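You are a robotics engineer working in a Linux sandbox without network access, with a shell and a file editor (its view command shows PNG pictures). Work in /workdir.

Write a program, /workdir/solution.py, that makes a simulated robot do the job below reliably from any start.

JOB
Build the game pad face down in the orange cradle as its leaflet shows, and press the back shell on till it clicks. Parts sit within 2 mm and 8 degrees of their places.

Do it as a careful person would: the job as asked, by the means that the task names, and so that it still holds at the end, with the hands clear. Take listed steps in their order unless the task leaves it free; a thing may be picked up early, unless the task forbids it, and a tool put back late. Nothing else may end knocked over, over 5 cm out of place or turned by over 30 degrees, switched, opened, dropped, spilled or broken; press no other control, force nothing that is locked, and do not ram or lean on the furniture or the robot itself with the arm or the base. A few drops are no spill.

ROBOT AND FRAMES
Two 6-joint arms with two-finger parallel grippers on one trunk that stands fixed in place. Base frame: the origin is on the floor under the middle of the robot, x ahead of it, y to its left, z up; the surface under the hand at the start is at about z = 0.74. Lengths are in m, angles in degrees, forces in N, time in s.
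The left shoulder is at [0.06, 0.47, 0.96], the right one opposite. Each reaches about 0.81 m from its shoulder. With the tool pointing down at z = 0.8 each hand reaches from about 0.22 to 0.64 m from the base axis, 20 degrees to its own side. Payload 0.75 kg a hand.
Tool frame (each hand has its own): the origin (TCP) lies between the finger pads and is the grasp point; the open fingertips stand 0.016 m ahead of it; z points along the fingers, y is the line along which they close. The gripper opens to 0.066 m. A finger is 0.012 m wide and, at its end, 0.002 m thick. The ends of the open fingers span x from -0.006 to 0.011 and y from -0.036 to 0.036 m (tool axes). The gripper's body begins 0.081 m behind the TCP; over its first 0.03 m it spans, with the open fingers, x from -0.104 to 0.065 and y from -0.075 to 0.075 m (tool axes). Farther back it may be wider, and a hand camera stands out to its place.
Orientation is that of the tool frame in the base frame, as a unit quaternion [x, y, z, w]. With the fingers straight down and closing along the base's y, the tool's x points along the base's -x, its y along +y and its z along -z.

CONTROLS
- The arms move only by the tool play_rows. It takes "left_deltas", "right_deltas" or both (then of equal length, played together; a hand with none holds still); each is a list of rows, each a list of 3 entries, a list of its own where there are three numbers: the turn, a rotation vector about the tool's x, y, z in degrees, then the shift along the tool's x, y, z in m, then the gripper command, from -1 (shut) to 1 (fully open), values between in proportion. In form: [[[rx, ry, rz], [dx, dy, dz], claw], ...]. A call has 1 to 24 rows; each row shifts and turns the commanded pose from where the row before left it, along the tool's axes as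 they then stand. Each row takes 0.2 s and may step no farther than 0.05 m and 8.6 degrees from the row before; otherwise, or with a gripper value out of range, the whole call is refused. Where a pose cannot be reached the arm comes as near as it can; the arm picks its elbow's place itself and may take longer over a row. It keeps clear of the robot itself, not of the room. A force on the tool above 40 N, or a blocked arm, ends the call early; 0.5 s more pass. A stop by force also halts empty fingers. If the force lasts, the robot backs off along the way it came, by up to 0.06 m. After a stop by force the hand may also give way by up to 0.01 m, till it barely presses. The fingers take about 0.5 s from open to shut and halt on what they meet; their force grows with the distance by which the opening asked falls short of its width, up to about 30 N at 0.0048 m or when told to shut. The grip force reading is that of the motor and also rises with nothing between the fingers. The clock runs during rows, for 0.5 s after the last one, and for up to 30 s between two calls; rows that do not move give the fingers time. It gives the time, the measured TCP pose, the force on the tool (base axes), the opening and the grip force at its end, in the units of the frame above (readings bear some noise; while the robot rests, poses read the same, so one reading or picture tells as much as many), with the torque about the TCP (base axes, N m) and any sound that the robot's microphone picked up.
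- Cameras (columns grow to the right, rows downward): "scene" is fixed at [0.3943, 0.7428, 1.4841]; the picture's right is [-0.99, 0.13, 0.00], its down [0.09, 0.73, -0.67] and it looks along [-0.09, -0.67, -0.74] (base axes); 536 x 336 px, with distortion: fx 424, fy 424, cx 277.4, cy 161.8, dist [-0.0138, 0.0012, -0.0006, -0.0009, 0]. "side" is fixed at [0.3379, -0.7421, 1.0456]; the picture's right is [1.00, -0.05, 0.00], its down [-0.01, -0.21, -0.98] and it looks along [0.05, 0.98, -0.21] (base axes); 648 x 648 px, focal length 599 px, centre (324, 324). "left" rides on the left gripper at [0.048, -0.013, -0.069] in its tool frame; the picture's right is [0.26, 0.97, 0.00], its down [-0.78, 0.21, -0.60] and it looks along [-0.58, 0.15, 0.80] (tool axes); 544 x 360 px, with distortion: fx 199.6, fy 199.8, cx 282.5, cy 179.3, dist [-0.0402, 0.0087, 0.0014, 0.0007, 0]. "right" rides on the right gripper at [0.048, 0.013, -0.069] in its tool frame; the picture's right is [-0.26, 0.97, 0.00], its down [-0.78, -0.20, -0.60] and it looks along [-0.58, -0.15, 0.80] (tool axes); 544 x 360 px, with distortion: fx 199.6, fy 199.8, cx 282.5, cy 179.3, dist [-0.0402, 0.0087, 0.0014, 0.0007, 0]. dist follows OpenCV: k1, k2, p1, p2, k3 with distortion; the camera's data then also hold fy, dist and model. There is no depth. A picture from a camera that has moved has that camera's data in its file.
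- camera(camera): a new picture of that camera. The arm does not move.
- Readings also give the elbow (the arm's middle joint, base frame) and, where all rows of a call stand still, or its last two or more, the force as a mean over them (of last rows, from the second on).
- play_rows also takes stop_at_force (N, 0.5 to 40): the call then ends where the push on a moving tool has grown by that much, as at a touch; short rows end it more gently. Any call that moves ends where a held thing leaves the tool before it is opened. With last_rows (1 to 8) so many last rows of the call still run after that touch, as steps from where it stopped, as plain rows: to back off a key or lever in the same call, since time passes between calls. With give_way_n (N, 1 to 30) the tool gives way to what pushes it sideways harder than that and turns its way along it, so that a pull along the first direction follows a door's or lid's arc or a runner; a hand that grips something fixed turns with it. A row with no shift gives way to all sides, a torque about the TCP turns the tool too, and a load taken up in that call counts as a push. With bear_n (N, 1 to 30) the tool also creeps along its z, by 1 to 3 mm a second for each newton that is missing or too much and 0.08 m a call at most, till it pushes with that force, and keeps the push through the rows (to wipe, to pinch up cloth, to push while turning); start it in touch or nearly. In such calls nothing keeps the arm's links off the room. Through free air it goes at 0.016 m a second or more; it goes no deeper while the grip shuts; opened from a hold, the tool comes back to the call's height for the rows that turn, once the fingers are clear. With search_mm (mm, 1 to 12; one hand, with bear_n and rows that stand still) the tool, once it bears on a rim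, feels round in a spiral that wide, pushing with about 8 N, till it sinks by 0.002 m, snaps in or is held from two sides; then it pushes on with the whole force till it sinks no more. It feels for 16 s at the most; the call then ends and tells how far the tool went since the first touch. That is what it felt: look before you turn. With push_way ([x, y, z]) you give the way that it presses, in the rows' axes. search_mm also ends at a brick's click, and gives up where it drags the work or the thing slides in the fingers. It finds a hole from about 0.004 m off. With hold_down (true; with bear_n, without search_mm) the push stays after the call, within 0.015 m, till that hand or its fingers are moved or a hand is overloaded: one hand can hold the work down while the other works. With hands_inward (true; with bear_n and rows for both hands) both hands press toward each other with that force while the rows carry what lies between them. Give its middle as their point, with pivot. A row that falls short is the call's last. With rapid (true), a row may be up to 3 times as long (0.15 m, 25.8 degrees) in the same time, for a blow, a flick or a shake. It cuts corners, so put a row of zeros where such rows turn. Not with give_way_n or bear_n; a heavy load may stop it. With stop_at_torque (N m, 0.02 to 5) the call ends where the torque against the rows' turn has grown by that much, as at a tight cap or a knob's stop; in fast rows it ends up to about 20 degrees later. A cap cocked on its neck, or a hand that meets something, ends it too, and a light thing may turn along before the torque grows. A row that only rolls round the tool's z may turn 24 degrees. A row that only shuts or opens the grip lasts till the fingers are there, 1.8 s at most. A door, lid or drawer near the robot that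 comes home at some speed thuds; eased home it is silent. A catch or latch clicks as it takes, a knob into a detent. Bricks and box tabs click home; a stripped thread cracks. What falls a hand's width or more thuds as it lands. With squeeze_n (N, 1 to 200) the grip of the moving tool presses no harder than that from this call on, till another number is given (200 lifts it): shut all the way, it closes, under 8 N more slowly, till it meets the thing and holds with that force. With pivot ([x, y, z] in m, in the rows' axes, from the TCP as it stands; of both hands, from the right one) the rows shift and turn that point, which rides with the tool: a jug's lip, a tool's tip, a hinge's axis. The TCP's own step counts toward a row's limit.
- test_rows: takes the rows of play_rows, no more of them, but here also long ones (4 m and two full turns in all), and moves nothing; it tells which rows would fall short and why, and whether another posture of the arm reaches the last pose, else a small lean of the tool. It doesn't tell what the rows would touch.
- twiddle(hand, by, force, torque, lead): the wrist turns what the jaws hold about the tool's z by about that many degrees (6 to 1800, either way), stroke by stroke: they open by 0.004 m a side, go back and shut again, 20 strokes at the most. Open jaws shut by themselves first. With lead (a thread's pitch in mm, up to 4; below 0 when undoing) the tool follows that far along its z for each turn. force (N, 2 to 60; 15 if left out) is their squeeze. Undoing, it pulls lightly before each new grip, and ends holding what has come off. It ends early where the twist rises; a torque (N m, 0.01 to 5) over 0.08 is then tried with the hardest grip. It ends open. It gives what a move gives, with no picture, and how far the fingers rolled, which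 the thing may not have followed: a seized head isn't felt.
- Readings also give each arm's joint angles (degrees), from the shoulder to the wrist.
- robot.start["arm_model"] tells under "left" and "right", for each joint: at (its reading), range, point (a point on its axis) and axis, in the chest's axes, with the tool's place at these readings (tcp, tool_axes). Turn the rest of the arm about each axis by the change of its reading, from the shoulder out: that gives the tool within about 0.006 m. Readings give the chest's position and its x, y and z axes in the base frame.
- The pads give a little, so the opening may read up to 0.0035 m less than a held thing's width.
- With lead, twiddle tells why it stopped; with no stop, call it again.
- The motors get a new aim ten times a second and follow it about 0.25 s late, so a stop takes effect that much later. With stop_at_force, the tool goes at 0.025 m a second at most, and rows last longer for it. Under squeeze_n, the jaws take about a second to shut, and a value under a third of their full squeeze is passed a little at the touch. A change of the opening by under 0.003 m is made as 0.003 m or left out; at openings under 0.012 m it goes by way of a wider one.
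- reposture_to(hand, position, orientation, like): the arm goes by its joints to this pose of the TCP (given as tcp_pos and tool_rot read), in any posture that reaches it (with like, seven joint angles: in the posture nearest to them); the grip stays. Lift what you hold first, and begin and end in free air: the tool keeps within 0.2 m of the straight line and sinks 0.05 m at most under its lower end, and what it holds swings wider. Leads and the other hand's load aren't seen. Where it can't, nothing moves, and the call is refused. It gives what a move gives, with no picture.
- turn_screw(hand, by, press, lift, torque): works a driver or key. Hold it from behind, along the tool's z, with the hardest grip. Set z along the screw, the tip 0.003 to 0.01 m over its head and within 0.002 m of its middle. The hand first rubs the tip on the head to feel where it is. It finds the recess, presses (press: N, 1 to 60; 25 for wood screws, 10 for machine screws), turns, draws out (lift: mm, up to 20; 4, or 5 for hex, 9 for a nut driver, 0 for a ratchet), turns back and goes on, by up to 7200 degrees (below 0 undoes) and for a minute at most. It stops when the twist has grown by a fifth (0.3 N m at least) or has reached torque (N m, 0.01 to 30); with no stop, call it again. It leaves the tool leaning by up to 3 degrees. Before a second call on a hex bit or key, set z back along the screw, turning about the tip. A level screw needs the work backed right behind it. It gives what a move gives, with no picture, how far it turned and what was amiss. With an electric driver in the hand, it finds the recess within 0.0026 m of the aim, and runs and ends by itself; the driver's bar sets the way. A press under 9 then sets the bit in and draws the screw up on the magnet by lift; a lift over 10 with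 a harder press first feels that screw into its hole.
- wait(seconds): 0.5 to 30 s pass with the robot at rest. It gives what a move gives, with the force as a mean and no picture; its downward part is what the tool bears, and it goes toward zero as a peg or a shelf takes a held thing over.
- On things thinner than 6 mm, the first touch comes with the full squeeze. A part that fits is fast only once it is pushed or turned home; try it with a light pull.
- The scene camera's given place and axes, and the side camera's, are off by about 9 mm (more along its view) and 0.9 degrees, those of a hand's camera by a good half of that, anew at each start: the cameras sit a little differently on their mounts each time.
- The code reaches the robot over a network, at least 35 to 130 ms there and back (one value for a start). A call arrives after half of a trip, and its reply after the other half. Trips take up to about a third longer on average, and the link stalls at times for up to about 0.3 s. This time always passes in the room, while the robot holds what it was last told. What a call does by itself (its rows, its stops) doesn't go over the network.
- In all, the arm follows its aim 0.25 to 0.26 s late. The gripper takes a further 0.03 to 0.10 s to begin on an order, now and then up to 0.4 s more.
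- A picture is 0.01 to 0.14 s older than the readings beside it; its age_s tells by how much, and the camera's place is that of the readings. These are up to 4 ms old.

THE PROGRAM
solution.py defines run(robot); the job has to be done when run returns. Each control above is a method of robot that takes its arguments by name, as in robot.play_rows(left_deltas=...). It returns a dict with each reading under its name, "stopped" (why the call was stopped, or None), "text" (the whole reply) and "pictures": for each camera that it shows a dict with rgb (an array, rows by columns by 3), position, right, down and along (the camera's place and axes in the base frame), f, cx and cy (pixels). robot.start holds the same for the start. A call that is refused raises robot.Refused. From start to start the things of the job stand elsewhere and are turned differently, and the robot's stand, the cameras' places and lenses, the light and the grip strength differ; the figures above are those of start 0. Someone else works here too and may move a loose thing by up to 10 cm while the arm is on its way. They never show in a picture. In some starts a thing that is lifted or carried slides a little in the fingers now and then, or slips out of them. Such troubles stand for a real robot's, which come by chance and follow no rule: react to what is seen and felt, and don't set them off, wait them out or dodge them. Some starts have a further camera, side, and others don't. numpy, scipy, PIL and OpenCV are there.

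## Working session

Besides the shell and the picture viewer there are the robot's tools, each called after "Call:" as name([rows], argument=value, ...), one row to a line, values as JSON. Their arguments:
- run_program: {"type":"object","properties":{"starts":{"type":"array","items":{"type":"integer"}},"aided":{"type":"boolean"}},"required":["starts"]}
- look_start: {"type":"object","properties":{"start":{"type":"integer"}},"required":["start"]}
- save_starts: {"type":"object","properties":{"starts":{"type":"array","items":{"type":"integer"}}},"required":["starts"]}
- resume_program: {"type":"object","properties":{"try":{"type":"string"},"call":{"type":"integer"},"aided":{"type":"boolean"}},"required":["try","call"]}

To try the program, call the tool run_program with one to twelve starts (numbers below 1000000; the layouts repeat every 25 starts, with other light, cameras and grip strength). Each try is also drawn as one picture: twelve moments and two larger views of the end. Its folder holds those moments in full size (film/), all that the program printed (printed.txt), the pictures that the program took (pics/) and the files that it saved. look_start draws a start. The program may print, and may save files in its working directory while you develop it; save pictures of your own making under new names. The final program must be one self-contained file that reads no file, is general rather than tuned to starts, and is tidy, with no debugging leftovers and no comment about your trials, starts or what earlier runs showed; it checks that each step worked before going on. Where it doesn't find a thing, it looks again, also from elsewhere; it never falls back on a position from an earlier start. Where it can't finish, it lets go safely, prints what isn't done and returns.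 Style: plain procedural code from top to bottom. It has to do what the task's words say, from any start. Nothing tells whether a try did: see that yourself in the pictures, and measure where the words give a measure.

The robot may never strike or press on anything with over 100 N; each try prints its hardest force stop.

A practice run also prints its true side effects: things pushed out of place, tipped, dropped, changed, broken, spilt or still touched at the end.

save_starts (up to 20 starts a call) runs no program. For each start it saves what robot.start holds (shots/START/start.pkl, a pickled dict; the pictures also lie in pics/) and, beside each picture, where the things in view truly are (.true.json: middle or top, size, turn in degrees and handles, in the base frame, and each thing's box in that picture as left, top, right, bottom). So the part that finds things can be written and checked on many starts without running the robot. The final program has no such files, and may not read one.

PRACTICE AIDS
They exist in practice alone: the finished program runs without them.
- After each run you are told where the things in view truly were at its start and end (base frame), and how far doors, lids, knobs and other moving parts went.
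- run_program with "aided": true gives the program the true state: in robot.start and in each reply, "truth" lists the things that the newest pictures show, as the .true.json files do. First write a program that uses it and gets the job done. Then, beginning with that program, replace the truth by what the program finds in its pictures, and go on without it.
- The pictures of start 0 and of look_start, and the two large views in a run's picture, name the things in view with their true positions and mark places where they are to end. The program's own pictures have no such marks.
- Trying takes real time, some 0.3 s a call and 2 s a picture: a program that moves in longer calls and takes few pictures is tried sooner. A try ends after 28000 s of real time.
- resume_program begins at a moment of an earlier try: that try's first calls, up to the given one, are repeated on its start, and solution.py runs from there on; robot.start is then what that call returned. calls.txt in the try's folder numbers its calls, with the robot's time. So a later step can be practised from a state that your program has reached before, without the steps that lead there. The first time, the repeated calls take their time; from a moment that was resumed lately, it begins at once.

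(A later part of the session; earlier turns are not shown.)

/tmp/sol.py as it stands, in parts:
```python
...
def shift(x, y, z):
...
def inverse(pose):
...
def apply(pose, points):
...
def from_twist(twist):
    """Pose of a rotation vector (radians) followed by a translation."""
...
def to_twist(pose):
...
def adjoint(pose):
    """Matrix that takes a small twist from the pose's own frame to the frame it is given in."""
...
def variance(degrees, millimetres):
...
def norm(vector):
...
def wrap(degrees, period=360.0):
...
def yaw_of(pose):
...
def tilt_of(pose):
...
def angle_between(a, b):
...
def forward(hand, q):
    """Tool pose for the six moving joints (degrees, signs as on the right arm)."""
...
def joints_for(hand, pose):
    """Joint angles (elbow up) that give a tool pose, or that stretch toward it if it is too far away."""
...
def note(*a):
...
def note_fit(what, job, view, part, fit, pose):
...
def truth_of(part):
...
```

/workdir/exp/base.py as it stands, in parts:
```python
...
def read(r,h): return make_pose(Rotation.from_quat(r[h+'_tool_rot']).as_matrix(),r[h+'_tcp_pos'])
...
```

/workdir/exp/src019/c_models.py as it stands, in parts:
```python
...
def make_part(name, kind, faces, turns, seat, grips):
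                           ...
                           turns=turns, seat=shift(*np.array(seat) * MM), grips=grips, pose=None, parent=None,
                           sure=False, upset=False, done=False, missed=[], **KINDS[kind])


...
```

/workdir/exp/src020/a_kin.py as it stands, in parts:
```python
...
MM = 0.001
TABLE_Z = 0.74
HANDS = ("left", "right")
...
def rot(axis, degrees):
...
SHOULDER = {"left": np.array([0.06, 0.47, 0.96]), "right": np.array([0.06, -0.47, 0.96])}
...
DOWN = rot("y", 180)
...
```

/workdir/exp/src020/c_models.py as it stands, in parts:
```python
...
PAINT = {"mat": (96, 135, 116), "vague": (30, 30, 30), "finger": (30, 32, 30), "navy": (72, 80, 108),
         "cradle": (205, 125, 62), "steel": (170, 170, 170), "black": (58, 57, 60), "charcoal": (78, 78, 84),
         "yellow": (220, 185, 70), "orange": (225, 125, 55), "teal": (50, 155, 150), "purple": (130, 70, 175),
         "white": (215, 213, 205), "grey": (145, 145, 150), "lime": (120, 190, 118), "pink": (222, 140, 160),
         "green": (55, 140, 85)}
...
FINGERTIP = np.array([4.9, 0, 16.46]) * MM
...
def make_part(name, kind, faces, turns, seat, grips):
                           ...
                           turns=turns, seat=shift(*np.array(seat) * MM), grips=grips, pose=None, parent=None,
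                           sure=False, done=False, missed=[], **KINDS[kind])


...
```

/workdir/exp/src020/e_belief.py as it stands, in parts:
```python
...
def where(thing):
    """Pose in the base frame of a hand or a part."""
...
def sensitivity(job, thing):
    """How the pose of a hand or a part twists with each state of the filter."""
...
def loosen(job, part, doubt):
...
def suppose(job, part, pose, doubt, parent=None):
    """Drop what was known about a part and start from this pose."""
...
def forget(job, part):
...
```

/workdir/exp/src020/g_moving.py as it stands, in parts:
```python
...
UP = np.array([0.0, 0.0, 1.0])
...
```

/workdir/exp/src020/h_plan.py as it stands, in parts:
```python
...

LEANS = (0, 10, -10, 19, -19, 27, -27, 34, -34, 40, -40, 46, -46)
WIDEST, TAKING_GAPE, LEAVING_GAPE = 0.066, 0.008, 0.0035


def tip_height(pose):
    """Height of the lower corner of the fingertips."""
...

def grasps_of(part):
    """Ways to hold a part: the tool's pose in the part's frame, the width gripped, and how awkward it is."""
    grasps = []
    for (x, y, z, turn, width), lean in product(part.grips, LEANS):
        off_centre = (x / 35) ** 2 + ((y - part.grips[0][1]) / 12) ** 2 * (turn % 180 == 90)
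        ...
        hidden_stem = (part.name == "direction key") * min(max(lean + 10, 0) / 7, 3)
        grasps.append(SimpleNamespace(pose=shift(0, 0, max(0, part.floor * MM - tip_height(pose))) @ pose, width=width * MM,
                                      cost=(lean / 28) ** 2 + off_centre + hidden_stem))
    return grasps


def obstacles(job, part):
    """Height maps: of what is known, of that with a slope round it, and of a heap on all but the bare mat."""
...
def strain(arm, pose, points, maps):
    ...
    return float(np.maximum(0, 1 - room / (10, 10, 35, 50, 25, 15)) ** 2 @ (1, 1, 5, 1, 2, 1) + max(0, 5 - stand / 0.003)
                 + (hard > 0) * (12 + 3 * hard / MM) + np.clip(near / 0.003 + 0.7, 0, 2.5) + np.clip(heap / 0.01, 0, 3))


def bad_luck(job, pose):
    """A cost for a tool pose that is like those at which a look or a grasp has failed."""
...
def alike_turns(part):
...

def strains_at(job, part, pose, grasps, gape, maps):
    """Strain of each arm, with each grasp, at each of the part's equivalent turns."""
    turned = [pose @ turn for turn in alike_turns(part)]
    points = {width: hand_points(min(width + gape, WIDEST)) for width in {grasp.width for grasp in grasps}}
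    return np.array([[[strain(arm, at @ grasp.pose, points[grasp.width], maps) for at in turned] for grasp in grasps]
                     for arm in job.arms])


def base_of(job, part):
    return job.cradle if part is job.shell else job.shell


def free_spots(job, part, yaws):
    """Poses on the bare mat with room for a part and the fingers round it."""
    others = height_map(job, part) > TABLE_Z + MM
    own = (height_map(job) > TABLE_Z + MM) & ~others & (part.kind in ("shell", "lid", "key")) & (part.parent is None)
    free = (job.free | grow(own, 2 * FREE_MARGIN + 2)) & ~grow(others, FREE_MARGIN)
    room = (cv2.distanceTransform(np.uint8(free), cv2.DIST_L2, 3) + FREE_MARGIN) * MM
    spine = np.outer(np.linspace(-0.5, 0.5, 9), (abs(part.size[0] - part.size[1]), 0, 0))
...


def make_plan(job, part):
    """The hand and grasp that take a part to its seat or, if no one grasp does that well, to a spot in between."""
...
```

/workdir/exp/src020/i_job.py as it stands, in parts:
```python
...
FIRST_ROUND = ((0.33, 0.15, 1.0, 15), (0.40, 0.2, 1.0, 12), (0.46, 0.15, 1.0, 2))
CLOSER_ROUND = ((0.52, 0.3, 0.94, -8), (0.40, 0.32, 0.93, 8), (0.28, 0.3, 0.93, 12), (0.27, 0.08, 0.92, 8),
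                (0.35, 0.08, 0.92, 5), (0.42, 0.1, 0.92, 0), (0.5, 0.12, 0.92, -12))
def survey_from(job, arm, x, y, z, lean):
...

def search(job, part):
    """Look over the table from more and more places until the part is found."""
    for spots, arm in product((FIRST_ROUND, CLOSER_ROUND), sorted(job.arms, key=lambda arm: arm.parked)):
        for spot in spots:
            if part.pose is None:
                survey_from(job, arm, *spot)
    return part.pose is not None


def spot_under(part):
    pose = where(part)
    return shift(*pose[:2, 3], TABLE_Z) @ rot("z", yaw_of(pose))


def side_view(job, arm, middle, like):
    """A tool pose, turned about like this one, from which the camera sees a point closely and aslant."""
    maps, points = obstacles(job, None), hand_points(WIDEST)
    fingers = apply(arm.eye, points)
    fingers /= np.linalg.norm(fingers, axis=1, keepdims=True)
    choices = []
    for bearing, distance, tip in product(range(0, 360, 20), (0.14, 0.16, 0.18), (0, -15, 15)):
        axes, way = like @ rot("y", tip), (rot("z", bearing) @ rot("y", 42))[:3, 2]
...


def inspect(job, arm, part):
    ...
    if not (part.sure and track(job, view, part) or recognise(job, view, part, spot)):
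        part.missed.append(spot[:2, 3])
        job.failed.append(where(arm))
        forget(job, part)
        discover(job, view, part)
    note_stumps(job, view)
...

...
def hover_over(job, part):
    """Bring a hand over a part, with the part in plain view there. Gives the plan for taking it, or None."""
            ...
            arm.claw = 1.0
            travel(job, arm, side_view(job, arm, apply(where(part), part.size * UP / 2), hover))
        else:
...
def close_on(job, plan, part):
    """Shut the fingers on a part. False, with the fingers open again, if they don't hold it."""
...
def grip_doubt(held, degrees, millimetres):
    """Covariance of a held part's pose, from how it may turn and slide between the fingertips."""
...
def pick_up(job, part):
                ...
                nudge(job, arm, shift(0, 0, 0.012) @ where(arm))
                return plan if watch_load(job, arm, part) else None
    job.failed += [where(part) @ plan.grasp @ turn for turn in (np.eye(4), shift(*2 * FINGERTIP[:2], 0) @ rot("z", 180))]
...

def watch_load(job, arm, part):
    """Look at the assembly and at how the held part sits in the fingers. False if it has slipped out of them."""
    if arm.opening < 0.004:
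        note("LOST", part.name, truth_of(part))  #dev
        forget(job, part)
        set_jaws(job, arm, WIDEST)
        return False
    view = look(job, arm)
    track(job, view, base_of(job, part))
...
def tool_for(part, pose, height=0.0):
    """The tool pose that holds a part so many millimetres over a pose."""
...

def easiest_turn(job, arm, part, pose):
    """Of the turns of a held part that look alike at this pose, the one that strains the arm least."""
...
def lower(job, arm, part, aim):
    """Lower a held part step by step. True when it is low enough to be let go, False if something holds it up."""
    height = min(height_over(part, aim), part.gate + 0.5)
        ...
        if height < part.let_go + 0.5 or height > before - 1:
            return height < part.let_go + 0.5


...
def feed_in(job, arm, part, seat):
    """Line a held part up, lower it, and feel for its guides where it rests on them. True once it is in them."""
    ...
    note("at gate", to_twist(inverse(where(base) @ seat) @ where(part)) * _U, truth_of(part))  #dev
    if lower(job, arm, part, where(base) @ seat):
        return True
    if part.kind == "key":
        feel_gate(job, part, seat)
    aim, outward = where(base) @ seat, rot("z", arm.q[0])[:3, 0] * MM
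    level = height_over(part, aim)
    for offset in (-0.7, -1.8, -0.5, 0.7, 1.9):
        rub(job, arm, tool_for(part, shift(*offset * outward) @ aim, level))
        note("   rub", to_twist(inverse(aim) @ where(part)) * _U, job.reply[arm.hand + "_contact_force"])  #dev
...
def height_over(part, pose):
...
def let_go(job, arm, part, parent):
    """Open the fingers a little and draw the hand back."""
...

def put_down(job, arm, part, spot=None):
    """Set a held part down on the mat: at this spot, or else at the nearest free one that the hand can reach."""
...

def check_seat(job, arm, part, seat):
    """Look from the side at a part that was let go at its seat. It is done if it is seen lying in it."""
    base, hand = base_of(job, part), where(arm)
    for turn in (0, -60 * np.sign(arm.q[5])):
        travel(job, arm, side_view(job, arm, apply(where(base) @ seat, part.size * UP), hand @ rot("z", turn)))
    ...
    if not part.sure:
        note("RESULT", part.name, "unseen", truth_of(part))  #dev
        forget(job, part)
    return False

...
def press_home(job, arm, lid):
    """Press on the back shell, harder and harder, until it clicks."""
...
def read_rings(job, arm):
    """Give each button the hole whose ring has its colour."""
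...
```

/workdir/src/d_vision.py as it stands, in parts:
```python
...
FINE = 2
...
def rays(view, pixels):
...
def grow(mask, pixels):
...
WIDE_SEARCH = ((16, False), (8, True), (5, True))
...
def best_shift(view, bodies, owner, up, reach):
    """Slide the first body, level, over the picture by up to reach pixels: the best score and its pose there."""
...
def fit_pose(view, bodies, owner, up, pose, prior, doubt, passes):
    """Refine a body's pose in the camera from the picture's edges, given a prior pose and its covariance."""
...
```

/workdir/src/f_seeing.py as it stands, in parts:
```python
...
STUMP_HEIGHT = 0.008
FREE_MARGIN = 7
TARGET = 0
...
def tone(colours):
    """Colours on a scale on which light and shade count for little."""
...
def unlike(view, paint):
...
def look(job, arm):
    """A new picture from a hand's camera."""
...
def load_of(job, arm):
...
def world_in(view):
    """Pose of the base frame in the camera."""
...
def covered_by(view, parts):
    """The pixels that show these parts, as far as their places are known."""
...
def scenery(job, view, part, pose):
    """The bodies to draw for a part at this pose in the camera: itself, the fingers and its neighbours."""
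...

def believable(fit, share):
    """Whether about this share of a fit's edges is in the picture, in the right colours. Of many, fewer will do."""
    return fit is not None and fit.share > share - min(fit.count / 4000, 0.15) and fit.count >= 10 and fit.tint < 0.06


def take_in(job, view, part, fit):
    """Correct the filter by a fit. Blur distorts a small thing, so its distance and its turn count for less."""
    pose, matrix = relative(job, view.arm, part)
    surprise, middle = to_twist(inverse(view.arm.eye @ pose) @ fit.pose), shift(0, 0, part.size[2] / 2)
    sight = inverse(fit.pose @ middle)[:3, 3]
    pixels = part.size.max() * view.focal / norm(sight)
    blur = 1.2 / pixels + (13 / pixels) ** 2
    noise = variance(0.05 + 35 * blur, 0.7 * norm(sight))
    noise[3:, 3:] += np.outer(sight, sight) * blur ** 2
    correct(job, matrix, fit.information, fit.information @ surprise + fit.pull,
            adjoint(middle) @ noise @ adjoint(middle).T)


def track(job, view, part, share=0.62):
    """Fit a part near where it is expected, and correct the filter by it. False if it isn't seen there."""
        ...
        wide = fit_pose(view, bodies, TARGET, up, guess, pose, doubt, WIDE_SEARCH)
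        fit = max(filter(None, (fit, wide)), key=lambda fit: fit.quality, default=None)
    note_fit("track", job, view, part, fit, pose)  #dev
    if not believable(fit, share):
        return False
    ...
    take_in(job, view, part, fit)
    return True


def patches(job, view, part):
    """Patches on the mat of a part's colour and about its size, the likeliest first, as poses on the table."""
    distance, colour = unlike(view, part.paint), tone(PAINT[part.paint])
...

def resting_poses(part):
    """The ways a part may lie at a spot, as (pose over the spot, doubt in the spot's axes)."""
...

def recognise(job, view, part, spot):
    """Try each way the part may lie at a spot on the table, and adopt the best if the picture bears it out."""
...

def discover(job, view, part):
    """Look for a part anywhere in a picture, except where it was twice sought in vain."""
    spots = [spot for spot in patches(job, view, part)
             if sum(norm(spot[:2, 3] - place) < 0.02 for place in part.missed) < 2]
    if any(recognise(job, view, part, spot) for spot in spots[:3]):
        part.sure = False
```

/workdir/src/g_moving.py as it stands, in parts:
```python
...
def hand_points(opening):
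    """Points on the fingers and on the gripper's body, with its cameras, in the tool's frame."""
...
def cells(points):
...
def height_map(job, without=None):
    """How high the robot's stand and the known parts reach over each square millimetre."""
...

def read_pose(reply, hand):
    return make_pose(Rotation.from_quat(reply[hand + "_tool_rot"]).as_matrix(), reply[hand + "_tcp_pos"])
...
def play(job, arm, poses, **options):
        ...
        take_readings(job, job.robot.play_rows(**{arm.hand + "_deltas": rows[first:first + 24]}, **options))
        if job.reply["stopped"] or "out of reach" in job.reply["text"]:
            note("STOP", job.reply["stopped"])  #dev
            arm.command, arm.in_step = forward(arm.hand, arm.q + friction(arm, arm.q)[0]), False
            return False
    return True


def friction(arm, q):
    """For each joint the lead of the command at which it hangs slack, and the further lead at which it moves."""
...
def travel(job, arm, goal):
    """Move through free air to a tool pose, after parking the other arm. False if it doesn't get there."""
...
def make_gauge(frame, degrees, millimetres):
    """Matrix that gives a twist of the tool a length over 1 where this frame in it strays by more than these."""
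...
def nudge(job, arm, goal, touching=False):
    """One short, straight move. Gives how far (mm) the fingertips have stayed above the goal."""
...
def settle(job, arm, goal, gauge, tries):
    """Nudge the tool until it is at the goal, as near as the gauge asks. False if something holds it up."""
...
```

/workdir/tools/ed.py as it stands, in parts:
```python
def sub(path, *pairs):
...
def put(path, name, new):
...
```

```bash
cd /workdir && export OMP_NUM_THREADS=1 OPENBLAS_NUM_THREADS=1 && cat > /tmp/e.py <<'EOF'
exec(open('/workdir/tools/ed.py').read())
F='src/f_seeing.py'
put(F,'believable','''
def believable(fit, share):
    """Whether about this share of a fit's edges is in the picture, in the right colours. Of many, fewer will do."""
    return (fit is not None and fit.share > share - min(fit.count / 4000, 0.15) and fit.count >= 10
            and fit.support.min() > share - 0.4 and fit.tint < 0.06)


def refit(view, bodies, fit, prior, doubt):
    """Where the picture doesn't bear out a fit's turn or place, try again from either side of it."""
    start, length = fit.pose, np.ptp(bodies[0][1].start[:, 0])
    strides = np.diag([0, 0, 0.01 / length, 0.003 + 0.06 * length, 0.004, 0])[2:5]
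    for axis, step in product(np.argsort(fit.support), (1, -1, 2, -2)):
        if fit.share > 0.25 and fit.count > 40 and fit.support[axis] < 0.5:
            guess = start @ from_twist(step * strides[axis])
            other = fit_pose(view, bodies, TARGET, world_in(view)[:3, 2], guess, prior, doubt, WIDE_SEARCH)
            fit = other if other and other.quality > fit.quality else fit
    return fit
''')
sub(F,'''        fit = max(filter(None, (fit, wide)), key=lambda fit: fit.quality, default=None)
''','''        fit = max(filter(None, (fit, wide)), key=lambda fit: fit.quality, default=None)
        fit = fit and refit(view, bodies, fit, pose, doubt)
''')
put(F,'patches','''
def track_loosely(job, view, part, slot, doubt):
    """Track a part. If that fails, try again with so much more doubt about these states of the filter."""
    if track(job, view, part):
        return True
    if part.parent is view.arm: note("SLIPPED?", truth_of(part))  #dev
    job.doubt[np.ix_(slot, slot)] += doubt
    found = track(job, view, part, 0.75)
    job.doubt[np.ix_(slot, slot)] -= doubt * (not found)
    return found


def middle_of(part):
    return apply(where(part), part.size * UP / 2)


def spot_under(part):
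    return shift(*middle_of(part)[:2], TABLE_Z) @ rot("z", yaw_of(where(part)))


def lose(job, part):
    """The part is not where it was thought to be. It may now lie any way round, and on other things."""
    part.missed.append(spot_under(part))
    part.sure, part.done, part.upset = False, False, True
    suppose(job, part, None, 0)


def patches(job, view, part):
    """Patches of a part's colour and about its size, the likeliest first, as poses on the table under them."""
    distance, colour, heights = unlike(view, part.paint), tone(PAINT[part.paint]), height_map(job, part)
    others = [other for other in job.parts if other is not part]
    alike = [other for other in others if not part.upset or norm(tone(PAINT[other.paint]) - colour) < 0.3]
    mask = (distance < unlike(view, "mat")) & (distance < 0.2 + 0.4 * norm(colour - colour.mean()))
    _, labels, stats, _ = cv2.connectedComponentsWithStats(np.uint8(mask & ~view.hidden & ~covered_by(view, alike)))
    camera, familiar, found = inverse(world_in(view)), view.mat | covered_by(view, others), []
    for label in 1 + np.flatnonzero(stats[1:, cv2.CC_STAT_AREA] >= 10):
        blob = labels == label
        ways = rays(view, FINE * np.argwhere(blob)[:, ::-1]) @ camera[:3, :3].T
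        if ways[:, 2].max() > -0.15:
            continue
        for level in TABLE_Z + np.array([0.026, 0.018, 0.01]):
            points = camera[:2, 3] + ways[:, :2] * (level - camera[2, 3]) / ways[:, 2:]
            if part.upset and np.median(heights[cells(points)]) > level - 0.01:
                break
        (x, y), sides, angle = cv2.minAreaRect(np.float32(points))
        misfit = norm(np.log((np.sort(sides) + 0.004) / (np.sort(part.size[:2]) + 0.004)))
        if misfit < 0.7 and 0.17 < x < 0.76 and abs(y) < 0.52:
            rim = grow(blob, 5) & ~grow(blob, 2) & ~view.hidden
            surround = familiar[rim].sum() / (rim.sum() + 1)
            if surround > 0.3:
                pose = shift(x, y, TABLE_Z) @ rot("z", angle + 90 * (sides[1] > sides[0]))
                found.append((misfit + 3 * np.median(distance[blob]) - surround, pose))
    return [pose for _, pose in sorted(found, key=lambda entry: entry[0])]
''')
put(F,'resting_poses','''
def laid_down(part, turn):
    """The pose, over a spot, of a part that lies there turned like this."""
    return shift(*-apply(turn, part.size * UP / 2)[:2], -apply(turn, part.mesh.start)[:, 2].min()) @ turn


def resting_poses(part, rise):
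    """The ways a part may lie on something this high at a spot, and the doubt about them in the spot's axes."""
    period, uneven = 360 // part.turns, rise > MM or part.kind in ("pad", "board")
    doubt = variance((8, 8, 15), (15, 15, 4)) if uneven else variance((0.05, 0.05, 15), (15, 15, 0.05))
    if part.kind == "key":
        turns = [rot("z", turn) for turn in range(0, period, 15)]
        if part.upset:
            turns += [turn @ rot("x", 180) for turn in turns]
            turns += [rot("z", turn) @ rot(axis, 80) for turn in range(0, 360, 20) for axis in "xy"[:1 + period // 180]]
        return [shift(0, 0, rise) @ laid_down(part, turn) for turn in turns], doubt
    turns = [base + extra for base in range(0, period, 90 if part.kind == "pad" else 180) for extra in (-7, 0, 7)]
    leans = [("x", 0)] + [("x", 16), ("x", -16)] * int(uneven) + [("y", 16), ("y", -16)] * (part.kind == "pad")
    return [shift(0, 0, max(rise, 0.006 * uneven)) @ rot("z", turn) @ rot(*lean) for turn in turns for lean in leans], doubt
''')
put(F,'recognise','''
def recognise(job, view, part, spot, reach=0.008):
    """Try each way the part may lie near a spot on the table, and adopt the best if the picture bears it out."""
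    camera, hand = world_in(view), sensitivity(job, view.arm)
    up, depth, others = camera[:3, 2], (camera @ spot)[2, 3], scenery(job, view, part, camera @ spot)[1:]
    if depth < 0.03:
        return False
    rise = np.percentile(height_map(job, part)[cells(apply(spot, part.mesh.start))], 70) - TABLE_Z if part.upset else 0
    (restings, spot_doubt), guesses, fits = resting_poses(part, rise), [], []

    def attempt(pose, doubt, fit=None):
        bodies, sway = [(TARGET, part.mesh, pose)] + others, adjoint(inverse(pose) @ view.arm.eye) @ hand
        seen_doubt = doubt + sway @ job.doubt @ sway.T
        fit = (refit(view, bodies, fit, pose, seen_doubt) if fit
               else fit_pose(view, bodies, TARGET, up, pose, pose, seen_doubt, WIDE_SEARCH))
        note_fit("recognise", job, view, part, fit, pose)  #dev
        if fit and fit.tint < 0.06:
            fits.append((pose, doubt, fit, seen_doubt))
            fits.sort(key=lambda entry: -entry[2].quality)

    for resting in restings:
        bodies, turn = [(TARGET, part.mesh, camera @ spot @ resting)] + others, adjoint(inverse(resting))
        guesses.append((*best_shift(view, bodies, TARGET, up, (reach + 0.15 * part.size[0]) * view.focal / depth),
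                        turn @ spot_doubt @ turn.T))
    for _, pose, doubt in sorted(guesses, key=lambda guess: -guess[0])[:8 if part.upset else 3]:
        attempt(pose, doubt)
    if fits and part.turns == 1:
        attempt(fits[0][2].pose @ rot("z", 180), fits[0][1])
    if not fits or fits[0][2].share < 0.4:
        return False
    attempt(*fits[0][:3])
    pose, doubt, fit, seen_doubt = fits[0]
    if not believable(fit, 0.62 if part.kind == "board" else 0.7):
        return False
    surprise = to_twist(inverse(pose) @ fit.pose)
    expected = surprise @ np.linalg.solve(seen_doubt, surprise) < 20
    suppose(job, part, inverse(camera) @ pose, doubt if expected else variance(10, 10))
    take_in(job, view, part, fit)
    part.sure = norm(fit.pose[:3, 3]) < 0.19
    return True
''')
put(F,'discover','''
def discover(job, view, part):
    """Look for a part anywhere in a picture, except where it was often sought in vain."""
    spots = [spot for spot in patches(job, view, part)
             if sum(norm((spot - place)[:2, 3]) < 0.02 for place in part.missed) < 3]
    found = any(recognise(job, view, part, spot) for spot in spots[:3])
    part.sure = False
    return found
''')
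put('src/e_belief.py','forget','')
sub('src/c_models.py','sure=False, done=False','sure=False, upset=False, done=False')

G='src/g_moving.py'
sub(G,'''def read_pose(reply, hand):''','''class Dropped(Exception):
    """The held part has slipped out of the fingers."""


def read_pose(reply, hand):''',
'''        if job.reply["stopped"] or "out of reach" in job.reply["text"]:
            note("STOP", job.reply["stopped"])  #dev
            arm.command, arm.in_step = forward(arm.hand, arm.q + friction(arm, arm.q)[0]), False
            return False
    return True
''','''        cut_short = job.reply["stopped"] or "out of reach" in job.reply["text"]
        if cut_short:
            note("STOP", job.reply["stopped"])  #dev
            arm.command, arm.in_step = forward(arm.hand, arm.q + friction(arm, arm.q)[0]), False
            break
    if load_of(job, arm) and (arm.opening < 0.004 or "left the tool" in job.reply["text"]):
        raise Dropped
    return not cut_short
''','''    return True



def rub''','''    return True


def rub''')

H='src/h_plan.py'
sub(H,'''LEANS = (0, 10, -10, 19, -19, 27, -27, 34, -34, 40, -40, 46, -46)
''','''LEANS = (0, 10, -10, 19, -19, 27, -27, 34, -34, 40, -40, 46, -46)
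TOPPLED_LEANS = LEANS + tuple(range(54, 307, 14))
''','''    for (x, y, z, turn, width), lean in product(part.grips, LEANS):''','''    for (x, y, z, turn, width), lean in product(part.grips, TOPPLED_LEANS if is_toppled(part) else LEANS):''',
'''        grasps.append(SimpleNamespace(pose=shift(0, 0, max(0, part.floor * MM - tip_height(pose))) @ pose, width=width * MM,
                                      cost=(lean / 28) ** 2 + off_centre + hidden_stem))''','''        grasps.append(SimpleNamespace(
            pose=shift(0, 0, max(0, part.floor * MM - tip_height(pose))) @ pose, width=width * MM, cost=off_centre,
            seating_cost=hidden_stem + (wrap(lean) / (29 if part.kind == "key" else 34)) ** 4))''',
'''    """Ways to hold a part: the tool's pose in the part's frame, the width gripped, and how awkward it is."""''','''    """Ways to hold a part: the tool's pose in its frame, the width gripped, and the costs of holding and seating."""''',
'''def grasps_of(part):''','''def is_toppled(part):
    return part.kind == "key" and tilt_of(where(part)) > 30


def grasps_of(part):''',
'''                 + (hard > 0) * (12''','''                 + (tilt_of(DOWN @ pose) / 40) ** 2 + (hard > 0) * (12''',
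'''    own = (height_map(job) > TABLE_Z + MM) & ~others & (part.kind in ("shell", "lid", "key")) & (part.parent is None)
    free = (job.free | grow(own, 2 * FREE_MARGIN + 2)) & ~grow(others, FREE_MARGIN)
''','''    free = (job.free | footprint(job, part)) & ~grow(others, FREE_MARGIN)
''','''def free_spots(job, part, yaws):''','''def footprint(job, part):
    """The cells of the map that come free when a part is lifted. Under pads and the board there may be rests."""
    own = (height_map(job) > TABLE_Z + MM) & (height_map(job, part) < TABLE_Z + MM)
    return grow(own, 2 * FREE_MARGIN + 2) & (part.kind in ("shell", "lid", "key")) & (part.parent is None)


def free_spots(job, part, yaws):''')
put(H,'strains_at','''
def strains_at(job, part, pose, grasps, gape, maps):
    """Strain of each arm, with each grasp, at each of the part's equivalent turns."""
    turned = [pose @ turn for turn in alike_turns(part)]
    points = {width: hand_points(min(width + gape, WIDEST)) for width in {grasp.width for grasp in grasps}}
    strains = np.array([[[strain(arm, at @ grasp.pose, points[grasp.width], maps) for at in turned] for grasp in grasps]
                        for arm in job.arms])
    for hand, choice, turn in np.argwhere(strains < 12):
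        strains[hand, choice, turn] += bad_luck(job, turned[turn] @ grasps[choice].pose)
    return strains
''')
put(H,'make_plan','''
def relay_spots(job, part, seat, hands):
    """Some different poses on the mat, in easy reach of these hands, at which to take a new hold of a part."""
    extras = range(0, 360, 60) if is_toppled(part) else (0, 45, -45, 90) if part.turns <= 2 else (0,)
    start, chosen = middle_of(part), []
    for spot in sorted(free_spots(job, part, [yaw_of(seat) + extra for extra in extras]),
                       key=lambda spot: 0.1 * norm(spot[:2, 3] - start[:2])
                       + max(abs(norm(spot[:2, 3] - SHOULDER[hand][:2]) - 0.5) for hand in hands)):
        if len(chosen) < 18 and all(norm((spot - other)[:3, 3]) > 0.035 or angle_between(spot, other) > 1 for other in chosen):
            chosen.append(spot)
    return chosen + [spot @ laid_down(part, rot("x", 100)) for spot in chosen if is_toppled(part)]


def make_plan(job, part):
    """The hand and grasp that take a part to its seat or, if no one grasp does that well, to a spot in between."""
    grasps, maps, start = grasps_of(part), obstacles(job, part), where(part)
    seat = where(base_of(job, part)) @ shift(0, 0, part.let_go * MM) @ part.seat
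    taking = strains_at(job, part, start, grasps, TAKING_GAPE, maps)
    for hand, choice, turn in np.argwhere(taking < np.inf):
        arm, pose = job.arms[hand], start @ rot("z", turn * 360 / part.turns) @ grasps[choice].pose
        taking[hand, choice, turn] += 0.3 * arm.parked + 0.5 * np.sqrt(angle_between(where(arm), pose) / 180)
    seating = strains_at(job, part, seat, grasps, LEAVING_GAPE, maps).min(axis=2)
    holding = np.array([grasp.cost for grasp in grasps])
    first, last = taking.min(axis=2) + holding, seating + [grasp.seating_cost for grasp in grasps]
    best, best_spot, easiest = first + last, None, (last + holding).min()
    if best.min() > first.min() + easiest + RELAY_COST + 0.5:
        for spot in relay_spots(job, part, seat, [HANDS[costs.min(axis=1).argmin()] for costs in (first, last)]):
            between = strains_at(job, part, spot, grasps, TAKING_GAPE, maps).min(axis=2)
            onward = (between + last + holding).min() if tilt_of(spot) < 1 else easiest + 4 * RELAY_COST
            costs = first + between + onward + RELAY_COST
            if costs.min() < best.min():
                best, best_spot = costs, spot
    if best.min() == np.inf:
        return None
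    hand, choice = np.unravel_index(best.argmin(), best.shape)
    grasp, turn = grasps[choice], alike_turns(part)[taking[hand, choice].argmin()]
    note("plan", part.name, HANDS[hand], part.grips[choice * len(part.grips) // len(grasps)], "lean", TOPPLED_LEANS[choice % (len(grasps) // len(part.grips))], "tilt", round(tilt_of(start)), "cost", best.min(), "spot", None if best_spot is None else (best_spot[:2, 3], round(tilt_of(best_spot))), "q", joints_for(HANDS[hand], start @ turn @ grasp.pose).round())  #dev
    return SimpleNamespace(arm=job.arms[hand], grasp=turn @ grasp.pose, width=grasp.width, spot=best_spot, start=start,
                           strain=seating[hand, choice])
''')
sub(H,'''WIDEST, TAKING_GAPE, LEAVING_GAPE = 0.066, 0.008, 0.0035
''','''WIDEST, TAKING_GAPE, LEAVING_GAPE = 0.066, 0.008, 0.0035
RELAY_COST = 3
''')

I='src/i_job.py'
put(I,'spot_under','')
put(I,'search','''
def search(job, part):
    """Look for a part round where it was last seen, then over the table from more and more places."""
    arms = sorted(job.arms, key=lambda arm: arm.parked)
    for turn, distance in ((0, 0.19), (70, 0.14), (-70, 0.14)):
        if part.pose is None and part.missed:
            arm, spot = arms[0], part.missed[-1]
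            arm.claw = 1.0
            like = shift(*spot[:2, 3], 0.88) @ rot("z", arm.q[0]) @ rot("y", -12) @ rot("z", turn) @ DOWN
            travel(job, arm, side_view(job, arm, spot[:3, 3] + 0.015 * UP, like, distance))
            view = look(job, arm)
            track(job, view, job.cradle)
            if not discover(job, view, part):
                recognise(job, view, part, spot, 0.025)
                part.sure = False
    for spots, arm in product((FIRST_ROUND, CLOSER_ROUND), arms):
        for spot in spots:
            if part.pose is None:
                survey_from(job, arm, *spot)
    return part.pose is not None
''')
sub(I,'def side_view(job, arm, middle, like):','def side_view(job, arm, middle, like, nearest=0.14):',
'product(range(0, 360, 20), (0.14, 0.16, 0.18), (0, -15, 15))','product(range(0, 360, 20), nearest + np.array([0, 0.02, 0.04]), (0, -15, 15, -30, 30))',
'''        part.missed.append(spot[:2, 3])
        job.failed.append(where(arm))
        forget(job, part)
''','''        note("MOVED", part.name, truth_of(part))  #dev
        job.failed.append(where(arm))
        lose(job, part)
''','side_view(job, arm, apply(where(part), part.size * UP / 2), hover)','side_view(job, arm, middle_of(part), hover)',
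'''        note("RESULT", part.name, "unseen", truth_of(part))  #dev
        forget(job, part)
''','''        note("RESULT", part.name, "unseen", truth_of(part))  #dev
        lose(job, part)
''','''    if lower(job, arm, part, where(base) @ seat):
        return True
''','''    if lower(job, arm, part, where(base) @ seat):
        return True
''','''            return height < part.let_go + 0.5
''','''            return height < part.inside
''','''True when it is low enough to be let go, False if something holds it up."""''','''True if it has gone into its guides, False if something holds it up."""''',
'''            level = height_over(part, aim)
    return level < part.inside
''','''            level = height_over(part, aim)
    return False
''')
put(I,'pick_up','''
def pick_up(job, plan, part):
    """Take hold of a part and lift it a little. False, with the hand drawn back, if that fails."""
    arm, goal = plan.arm, where(part) @ plan.grasp
    top = max(apply(where(part), part.mesh.start)[:, 2].max(), TABLE_Z + STUMP_HEIGHT)
    nudge(job, arm, goal @ shift(0, 0, (top + 0.005 - tip_height(goal)) / goal[2, 2]))
    if track(job, look(job, arm), part):
        goal, place = where(part) @ plan.grasp, footprint(job, part)
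        sunk = TABLE_Z + 0.003 - tip_height(goal)
        gauge = make_gauge(shift(*FINGERTIP), (0.8, 1.5, 1.5), (1.0, 0.8, 1.0) if part.kind == "key" else 1.3)
        if settle(job, arm, shift(0, 0, max(sunk, 0)) @ goal, gauge, 5):
            if sunk > 0:
                nudge(job, arm, goal, touching=True)
                note("tips over table", (tip_height(where(arm)) - TABLE_Z) * 1e3, "part", height_over(part, shift(0, 0, TABLE_Z)), tilt_of(where(part)))  #dev
            if close_on(job, plan, part):
                job.free |= place
                part.missed.clear()
                nudge(job, arm, shift(0, 0, 0.012) @ where(arm))
                watch_load(job, arm, part)
                return True
    note("FAILED PICK")  #dev
    job.failed += [goal, goal @ shift(*2 * FINGERTIP[:2], 0) @ rot("z", 180)]
    nudge(job, arm, goal @ shift(0, 0, -0.03))
    part.sure = False
    return False
''')
put(I,'watch_load','''
def watch_load(job, arm, part):
    """Look at the assembly and at how the held part sits in the fingers."""
    view = look(job, arm)
    track_loosely(job, view, base_of(job, part), arm.slot[-6:], variance(0.7, 2.5))
    loosen(job, part, grip_doubt(part.pose, (0.5, 1, 0.5), (0.15, 0.05, 0.15)))
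    track_loosely(job, view, part, part.slot, grip_doubt(part.pose, (2, 6, 2), (2, 0.2, 2)))
''')
put(I,'easiest_turn','''
def easiest_turn(job, arm, part, pose, limit):
    """Of the turns of a held part that look alike at this pose, the one of least strain; None if over the limit."""
    maps, points = obstacles(job, part), hand_points(min(arm.opening + LEAVING_GAPE, WIDEST))
    costs = []
    for turn in alike_turns(part):
        tool = tool_for(part, pose @ turn)
        cost = strain(arm, tool, points, maps)
        if cost < limit:
            costs.append((cost + bad_luck(job, tool) + 0.002 * norm(joints_for(arm.hand, tool) - arm.q), turn))
    return min(costs, key=lambda entry: entry[0], default=(0, None))[1]
''')
put(I,'put_down','''
def put_down(job, plan, part):
    """Set a held part down: at the planned spot, or at a free one near by, or else where it came from."""
    arm, spot = plan.arm, plan.start
    spots = sorted(free_spots(job, part, [yaw_of(where(part))]), key=lambda free: norm((free - where(part))[:2, 3]))
    for choice in ([] if plan.spot is None else [plan.spot]) + spots[:200:10]:
        turn = easiest_turn(job, arm, part, choice, 25 if choice is plan.spot else 8)
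        if turn is not None:
            spot = choice @ turn
            break
    travel(job, arm, tool_for(part, spot, 12))
    watch_load(job, arm, part)
    nudge(job, arm, tool_for(part, spot, -1), touching=True)
    note("put down at", height_over(part, spot), truth_of(part))  #dev
    let_go(job, arm, part, None)
    part.sure = False
''')
put(I,'put_in','''
def put_in(job, plan, part):
    """Bring a held part into its seat and let go of it there. False, still holding it, if it won't go in."""
    arm, base = plan.arm, base_of(job, part)

    def seating_turn():
        return easiest_turn(job, arm, part, shift(0, 0, part.let_go * MM) @ where(base) @ part.seat, plan.strain + 8)

    turn = seating_turn()
    if turn is None:
        return False
    seat = part.seat @ turn
    if part.size[0] > 0.1:
        aside = where(base)[:3, 1] * -0.045 * np.sign(where(base)[0, 1])
        travel(job, arm, shift(*aside) @ tool_for(part, where(base) @ seat, part.gate + 30))
        watch_load(job, arm, part)
        nudge(job, arm, tool_for(part, where(base) @ seat, part.gate + 20))
    else:
        travel(job, arm, tool_for(part, where(base) @ seat, part.gate + 22))
        watch_load(job, arm, part)
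    for twist in (0, 1, -1, 0):
        twisted = seat @ rot("z", twist * np.degrees(2.4 * part.play * MM / max(part.size[0], 0.03)))
        nudge(job, arm, tool_for(part, where(base) @ twisted, part.gate + 7))
        watch_load(job, arm, part)
        if angle_between(part.pose, inverse(plan.grasp)) > 6 and seating_turn() is None:
            break
        entered = feed_in(job, arm, part, twisted)
        if base is job.shell:
            loosen(job, base, variance((0, 0, 0.3), (0.5, 0.5, 0)))
        if entered:
            let_go(job, arm, part, base)
            return True
        nudge(job, arm, shift(0, 0, 0.005) @ where(arm), touching=True)
        loosen(job, part, grip_doubt(part.pose, (0.5, 3, 0.5), (0.3, 0.05, 0.3)))
    job.failed.append(where(base) @ seat @ plan.grasp)
    return False
''')
put(I,'install','''
def move_part(job, plan, part):
    """Carry out one plan. True if the part was let go at its seat."""
    try:
        if not pick_up(job, plan, part):
            return False
        if plan.spot is None and put_in(job, plan, part):
            return True
        put_down(job, plan, part)
    except Dropped:
        note("LOST", part.name, truth_of(part))  #dev
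        let_go(job, plan.arm, part, None)
        if norm((where(part) - where(base_of(job, part)) @ part.seat)[:2, 3]) < 0.004:
            return True
        lose(job, part)
    return False


def install(job, part):
    """Bring one part to its seat, trying again after whatever goes wrong."""
    job.failed.clear()
    for _ in range(14):
        if not search(job, part):
            return False
        plan = hover_over(job, part)
        if plan and move_part(job, plan, part) and check_seat(job, plan.arm, part):
            if part is job.shell:
                read_rings(job, plan.arm)
            if part.kind != "lid" or press_home(job, plan.arm, part):
                return True
            part.done = False
    return False
''')
sub(I,'def check_seat(job, arm, part, seat):','def check_seat(job, arm, part):','    base, hand = base_of(job, part), where(arm)\n','    base, seat, hand = base_of(job, part), part.seat, where(arm)\n')
EOF
python /tmp/e.py; python tools/build.py; grep -B2 -A1 SLIPPED runs/020_start{113,116,119}/notes.txt | grep "track white" | cut -c14-150; grep "RESULT back shell" runs/020_start*/notes.txt | cut -c14-150
```

```text
1867 lines
t113/notes.txt-[185]   track white button s0.61 q0.39 n39 t0.01 d0.11 [-0.18 -2.06 -1.1   0.64  0.01  0.42]
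t113/notes.txt-[185]   track white button s0.52 q0.40 n39 t0.02 d0.11 [ 2.79 -4.34 -5.62  2.29  0.62 -8.05]
t113/notes.txt-[187]   track white button s0.53 q0.45 n28 t0.02 d0.11 [-3.18 11.87  0.44 -0.7  -0.19 -2.57]
t113/notes.txt-[187]   track white button s0.74 q0.34 n42 t0.02 d0.09 [-11.46  17.11   2.53   3.4   -0.84  11.34]
t116/notes.txt-[215]   track white button s0.51 q0.40 n25 t0.01 d0.10 [-4.26  2.01 -0.13 -0.16  0.42  0.14]
t116/notes.txt-[215]   track white button s0.65 q0.39 n33 t0.01 d0.10 [-4.79  2.84 -5.19 -0.64  1.91  6.46]
t116/notes.txt-[217]   track white button s0.92 q0.68 n47 t0.01 d0.09 [ 0.1  -3.05 -0.07 -0.27  3.44  8.81]
t116/notes.txt-[217]   track white button s0.36 q0.13 n25 t0.00 d0.10 [-2.04  5.31  1.49 -1.72  4.37 -2.65]
t119/notes.txt-[209]   track white button s0.94 q0.52 n50 t0.01 d0.11 [ 2.67 -3.95 -4.02  2.08  1.97 -4.15]
t119/notes.txt-[209]   track white button s0.51 q0.37 n24 t0.01 d0.10 [ 4.2  -2.8  -0.1  -0.69 -0.39  3.5 ]
t119/notes.txt-[211]   track white button s0.73 q0.39 n35 t0.01 d0.10 [ 2.37 -6.81  2.37 -1.46 -2.15  7.79]
t119/notes.txt-[211]   track white button s0.74 q0.45 n34 t0.01 d0.10 [-2.39 -8.13 -0.56 -1.62 -3.63  9.67]
t119/notes.txt-[213]   track white button s0.85 q0.67 n47 t0.01 d0.09 [ 1.3  -1.47  0.85 -3.   -3.22 10.64]
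t119/notes.txt-[213]   track white button s0.42 q0.21 n29 t0.01 d0.11 [-2.61  0.58  3.83 -3.93 -3.82 -4.02]
t113/notes.txt:[352] RESULT back shell True [-0.02 -0.09  0.5  -0.1   0.19  0.94] TRUE [462, 35, 775] y-90 t0
t114/notes.txt:[423] RESULT back shell True [ 0.03 -0.06 -0.09 -0.03  0.12  1.25] TRUE [464, -64, 775] y90 t0
t115/notes.txt:[374] RESULT back shell True [-0.36 -0.05 -0.04  0.08  0.01  1.08] TRUE [513, -15, 775] y-90 t0
t118/notes.txt:[397] RESULT back shell True [-0.21  0.17 -0.03 -0.21  0.05  0.88] TRUE [463, -14, 775] y90 t0
t119/notes.txt:[436] RESULT back shell False [ 2.61 -0.    0.01  0.05  0.76  3.04] TRUE [513, -114, 775] y90 t0
t119/notes.txt:[438] RESULT back shell True [-0.15  0.01  0.18 -0.04 -0.52  0.69] TRUE [513, -114, 775] y90 t0
t120/notes.txt:[417] RESULT back shell True [ 0.86  0.33  0.01 -0.   -0.02  1.1 ] TRUE [513, -15, 775] y-90 t0
t122/notes.txt:[409] RESULT back shell True [ 0.57 -0.06  0.13 -0.37  0.19  1.04] TRUE [464, -114, 775] y-90 t0
t123/notes.txt:[409] RESULT back shell False [-2.33  0.01  0.03  0.09 -0.17  1.77] TRUE [514, -14, 775] y-90 t0
t123/notes.txt:[411] RESULT back shell True [ 0.64 -0.14 -0.14  0.07 -0.05  0.5 ] TRUE [514, -14, 775] y-90 t0
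```

```bash
cd /workdir && ls && wc -l src/*.py && ls runs | tail -30
```

```text
exp
pics
runs
shots
solution.py
src
start0
tools
v
  134 src/a_kin.py
   60 src/b_mesh.py
  140 src/c_models.py
  268 src/d_vision.py
   93 src/e_belief.py
  304 src/f_seeing.py
  237 src/g_moving.py
  139 src/h_plan.py
  428 src/i_job.py
 1803 total
016_start10
016_start4
016_start7
017_start1
017_start10
017_start5
017_start6
017_start7
017_start9
018_start6
019_start1
019_start10
019_start11
019_start12
019_start5
019_start6
019_start7
019_start9
020_start113
020_start114
020_start115
020_start116
020_start117
020_start118
020_start119
020_start120
020_start121
020_start122
020_start123
020_start124
```

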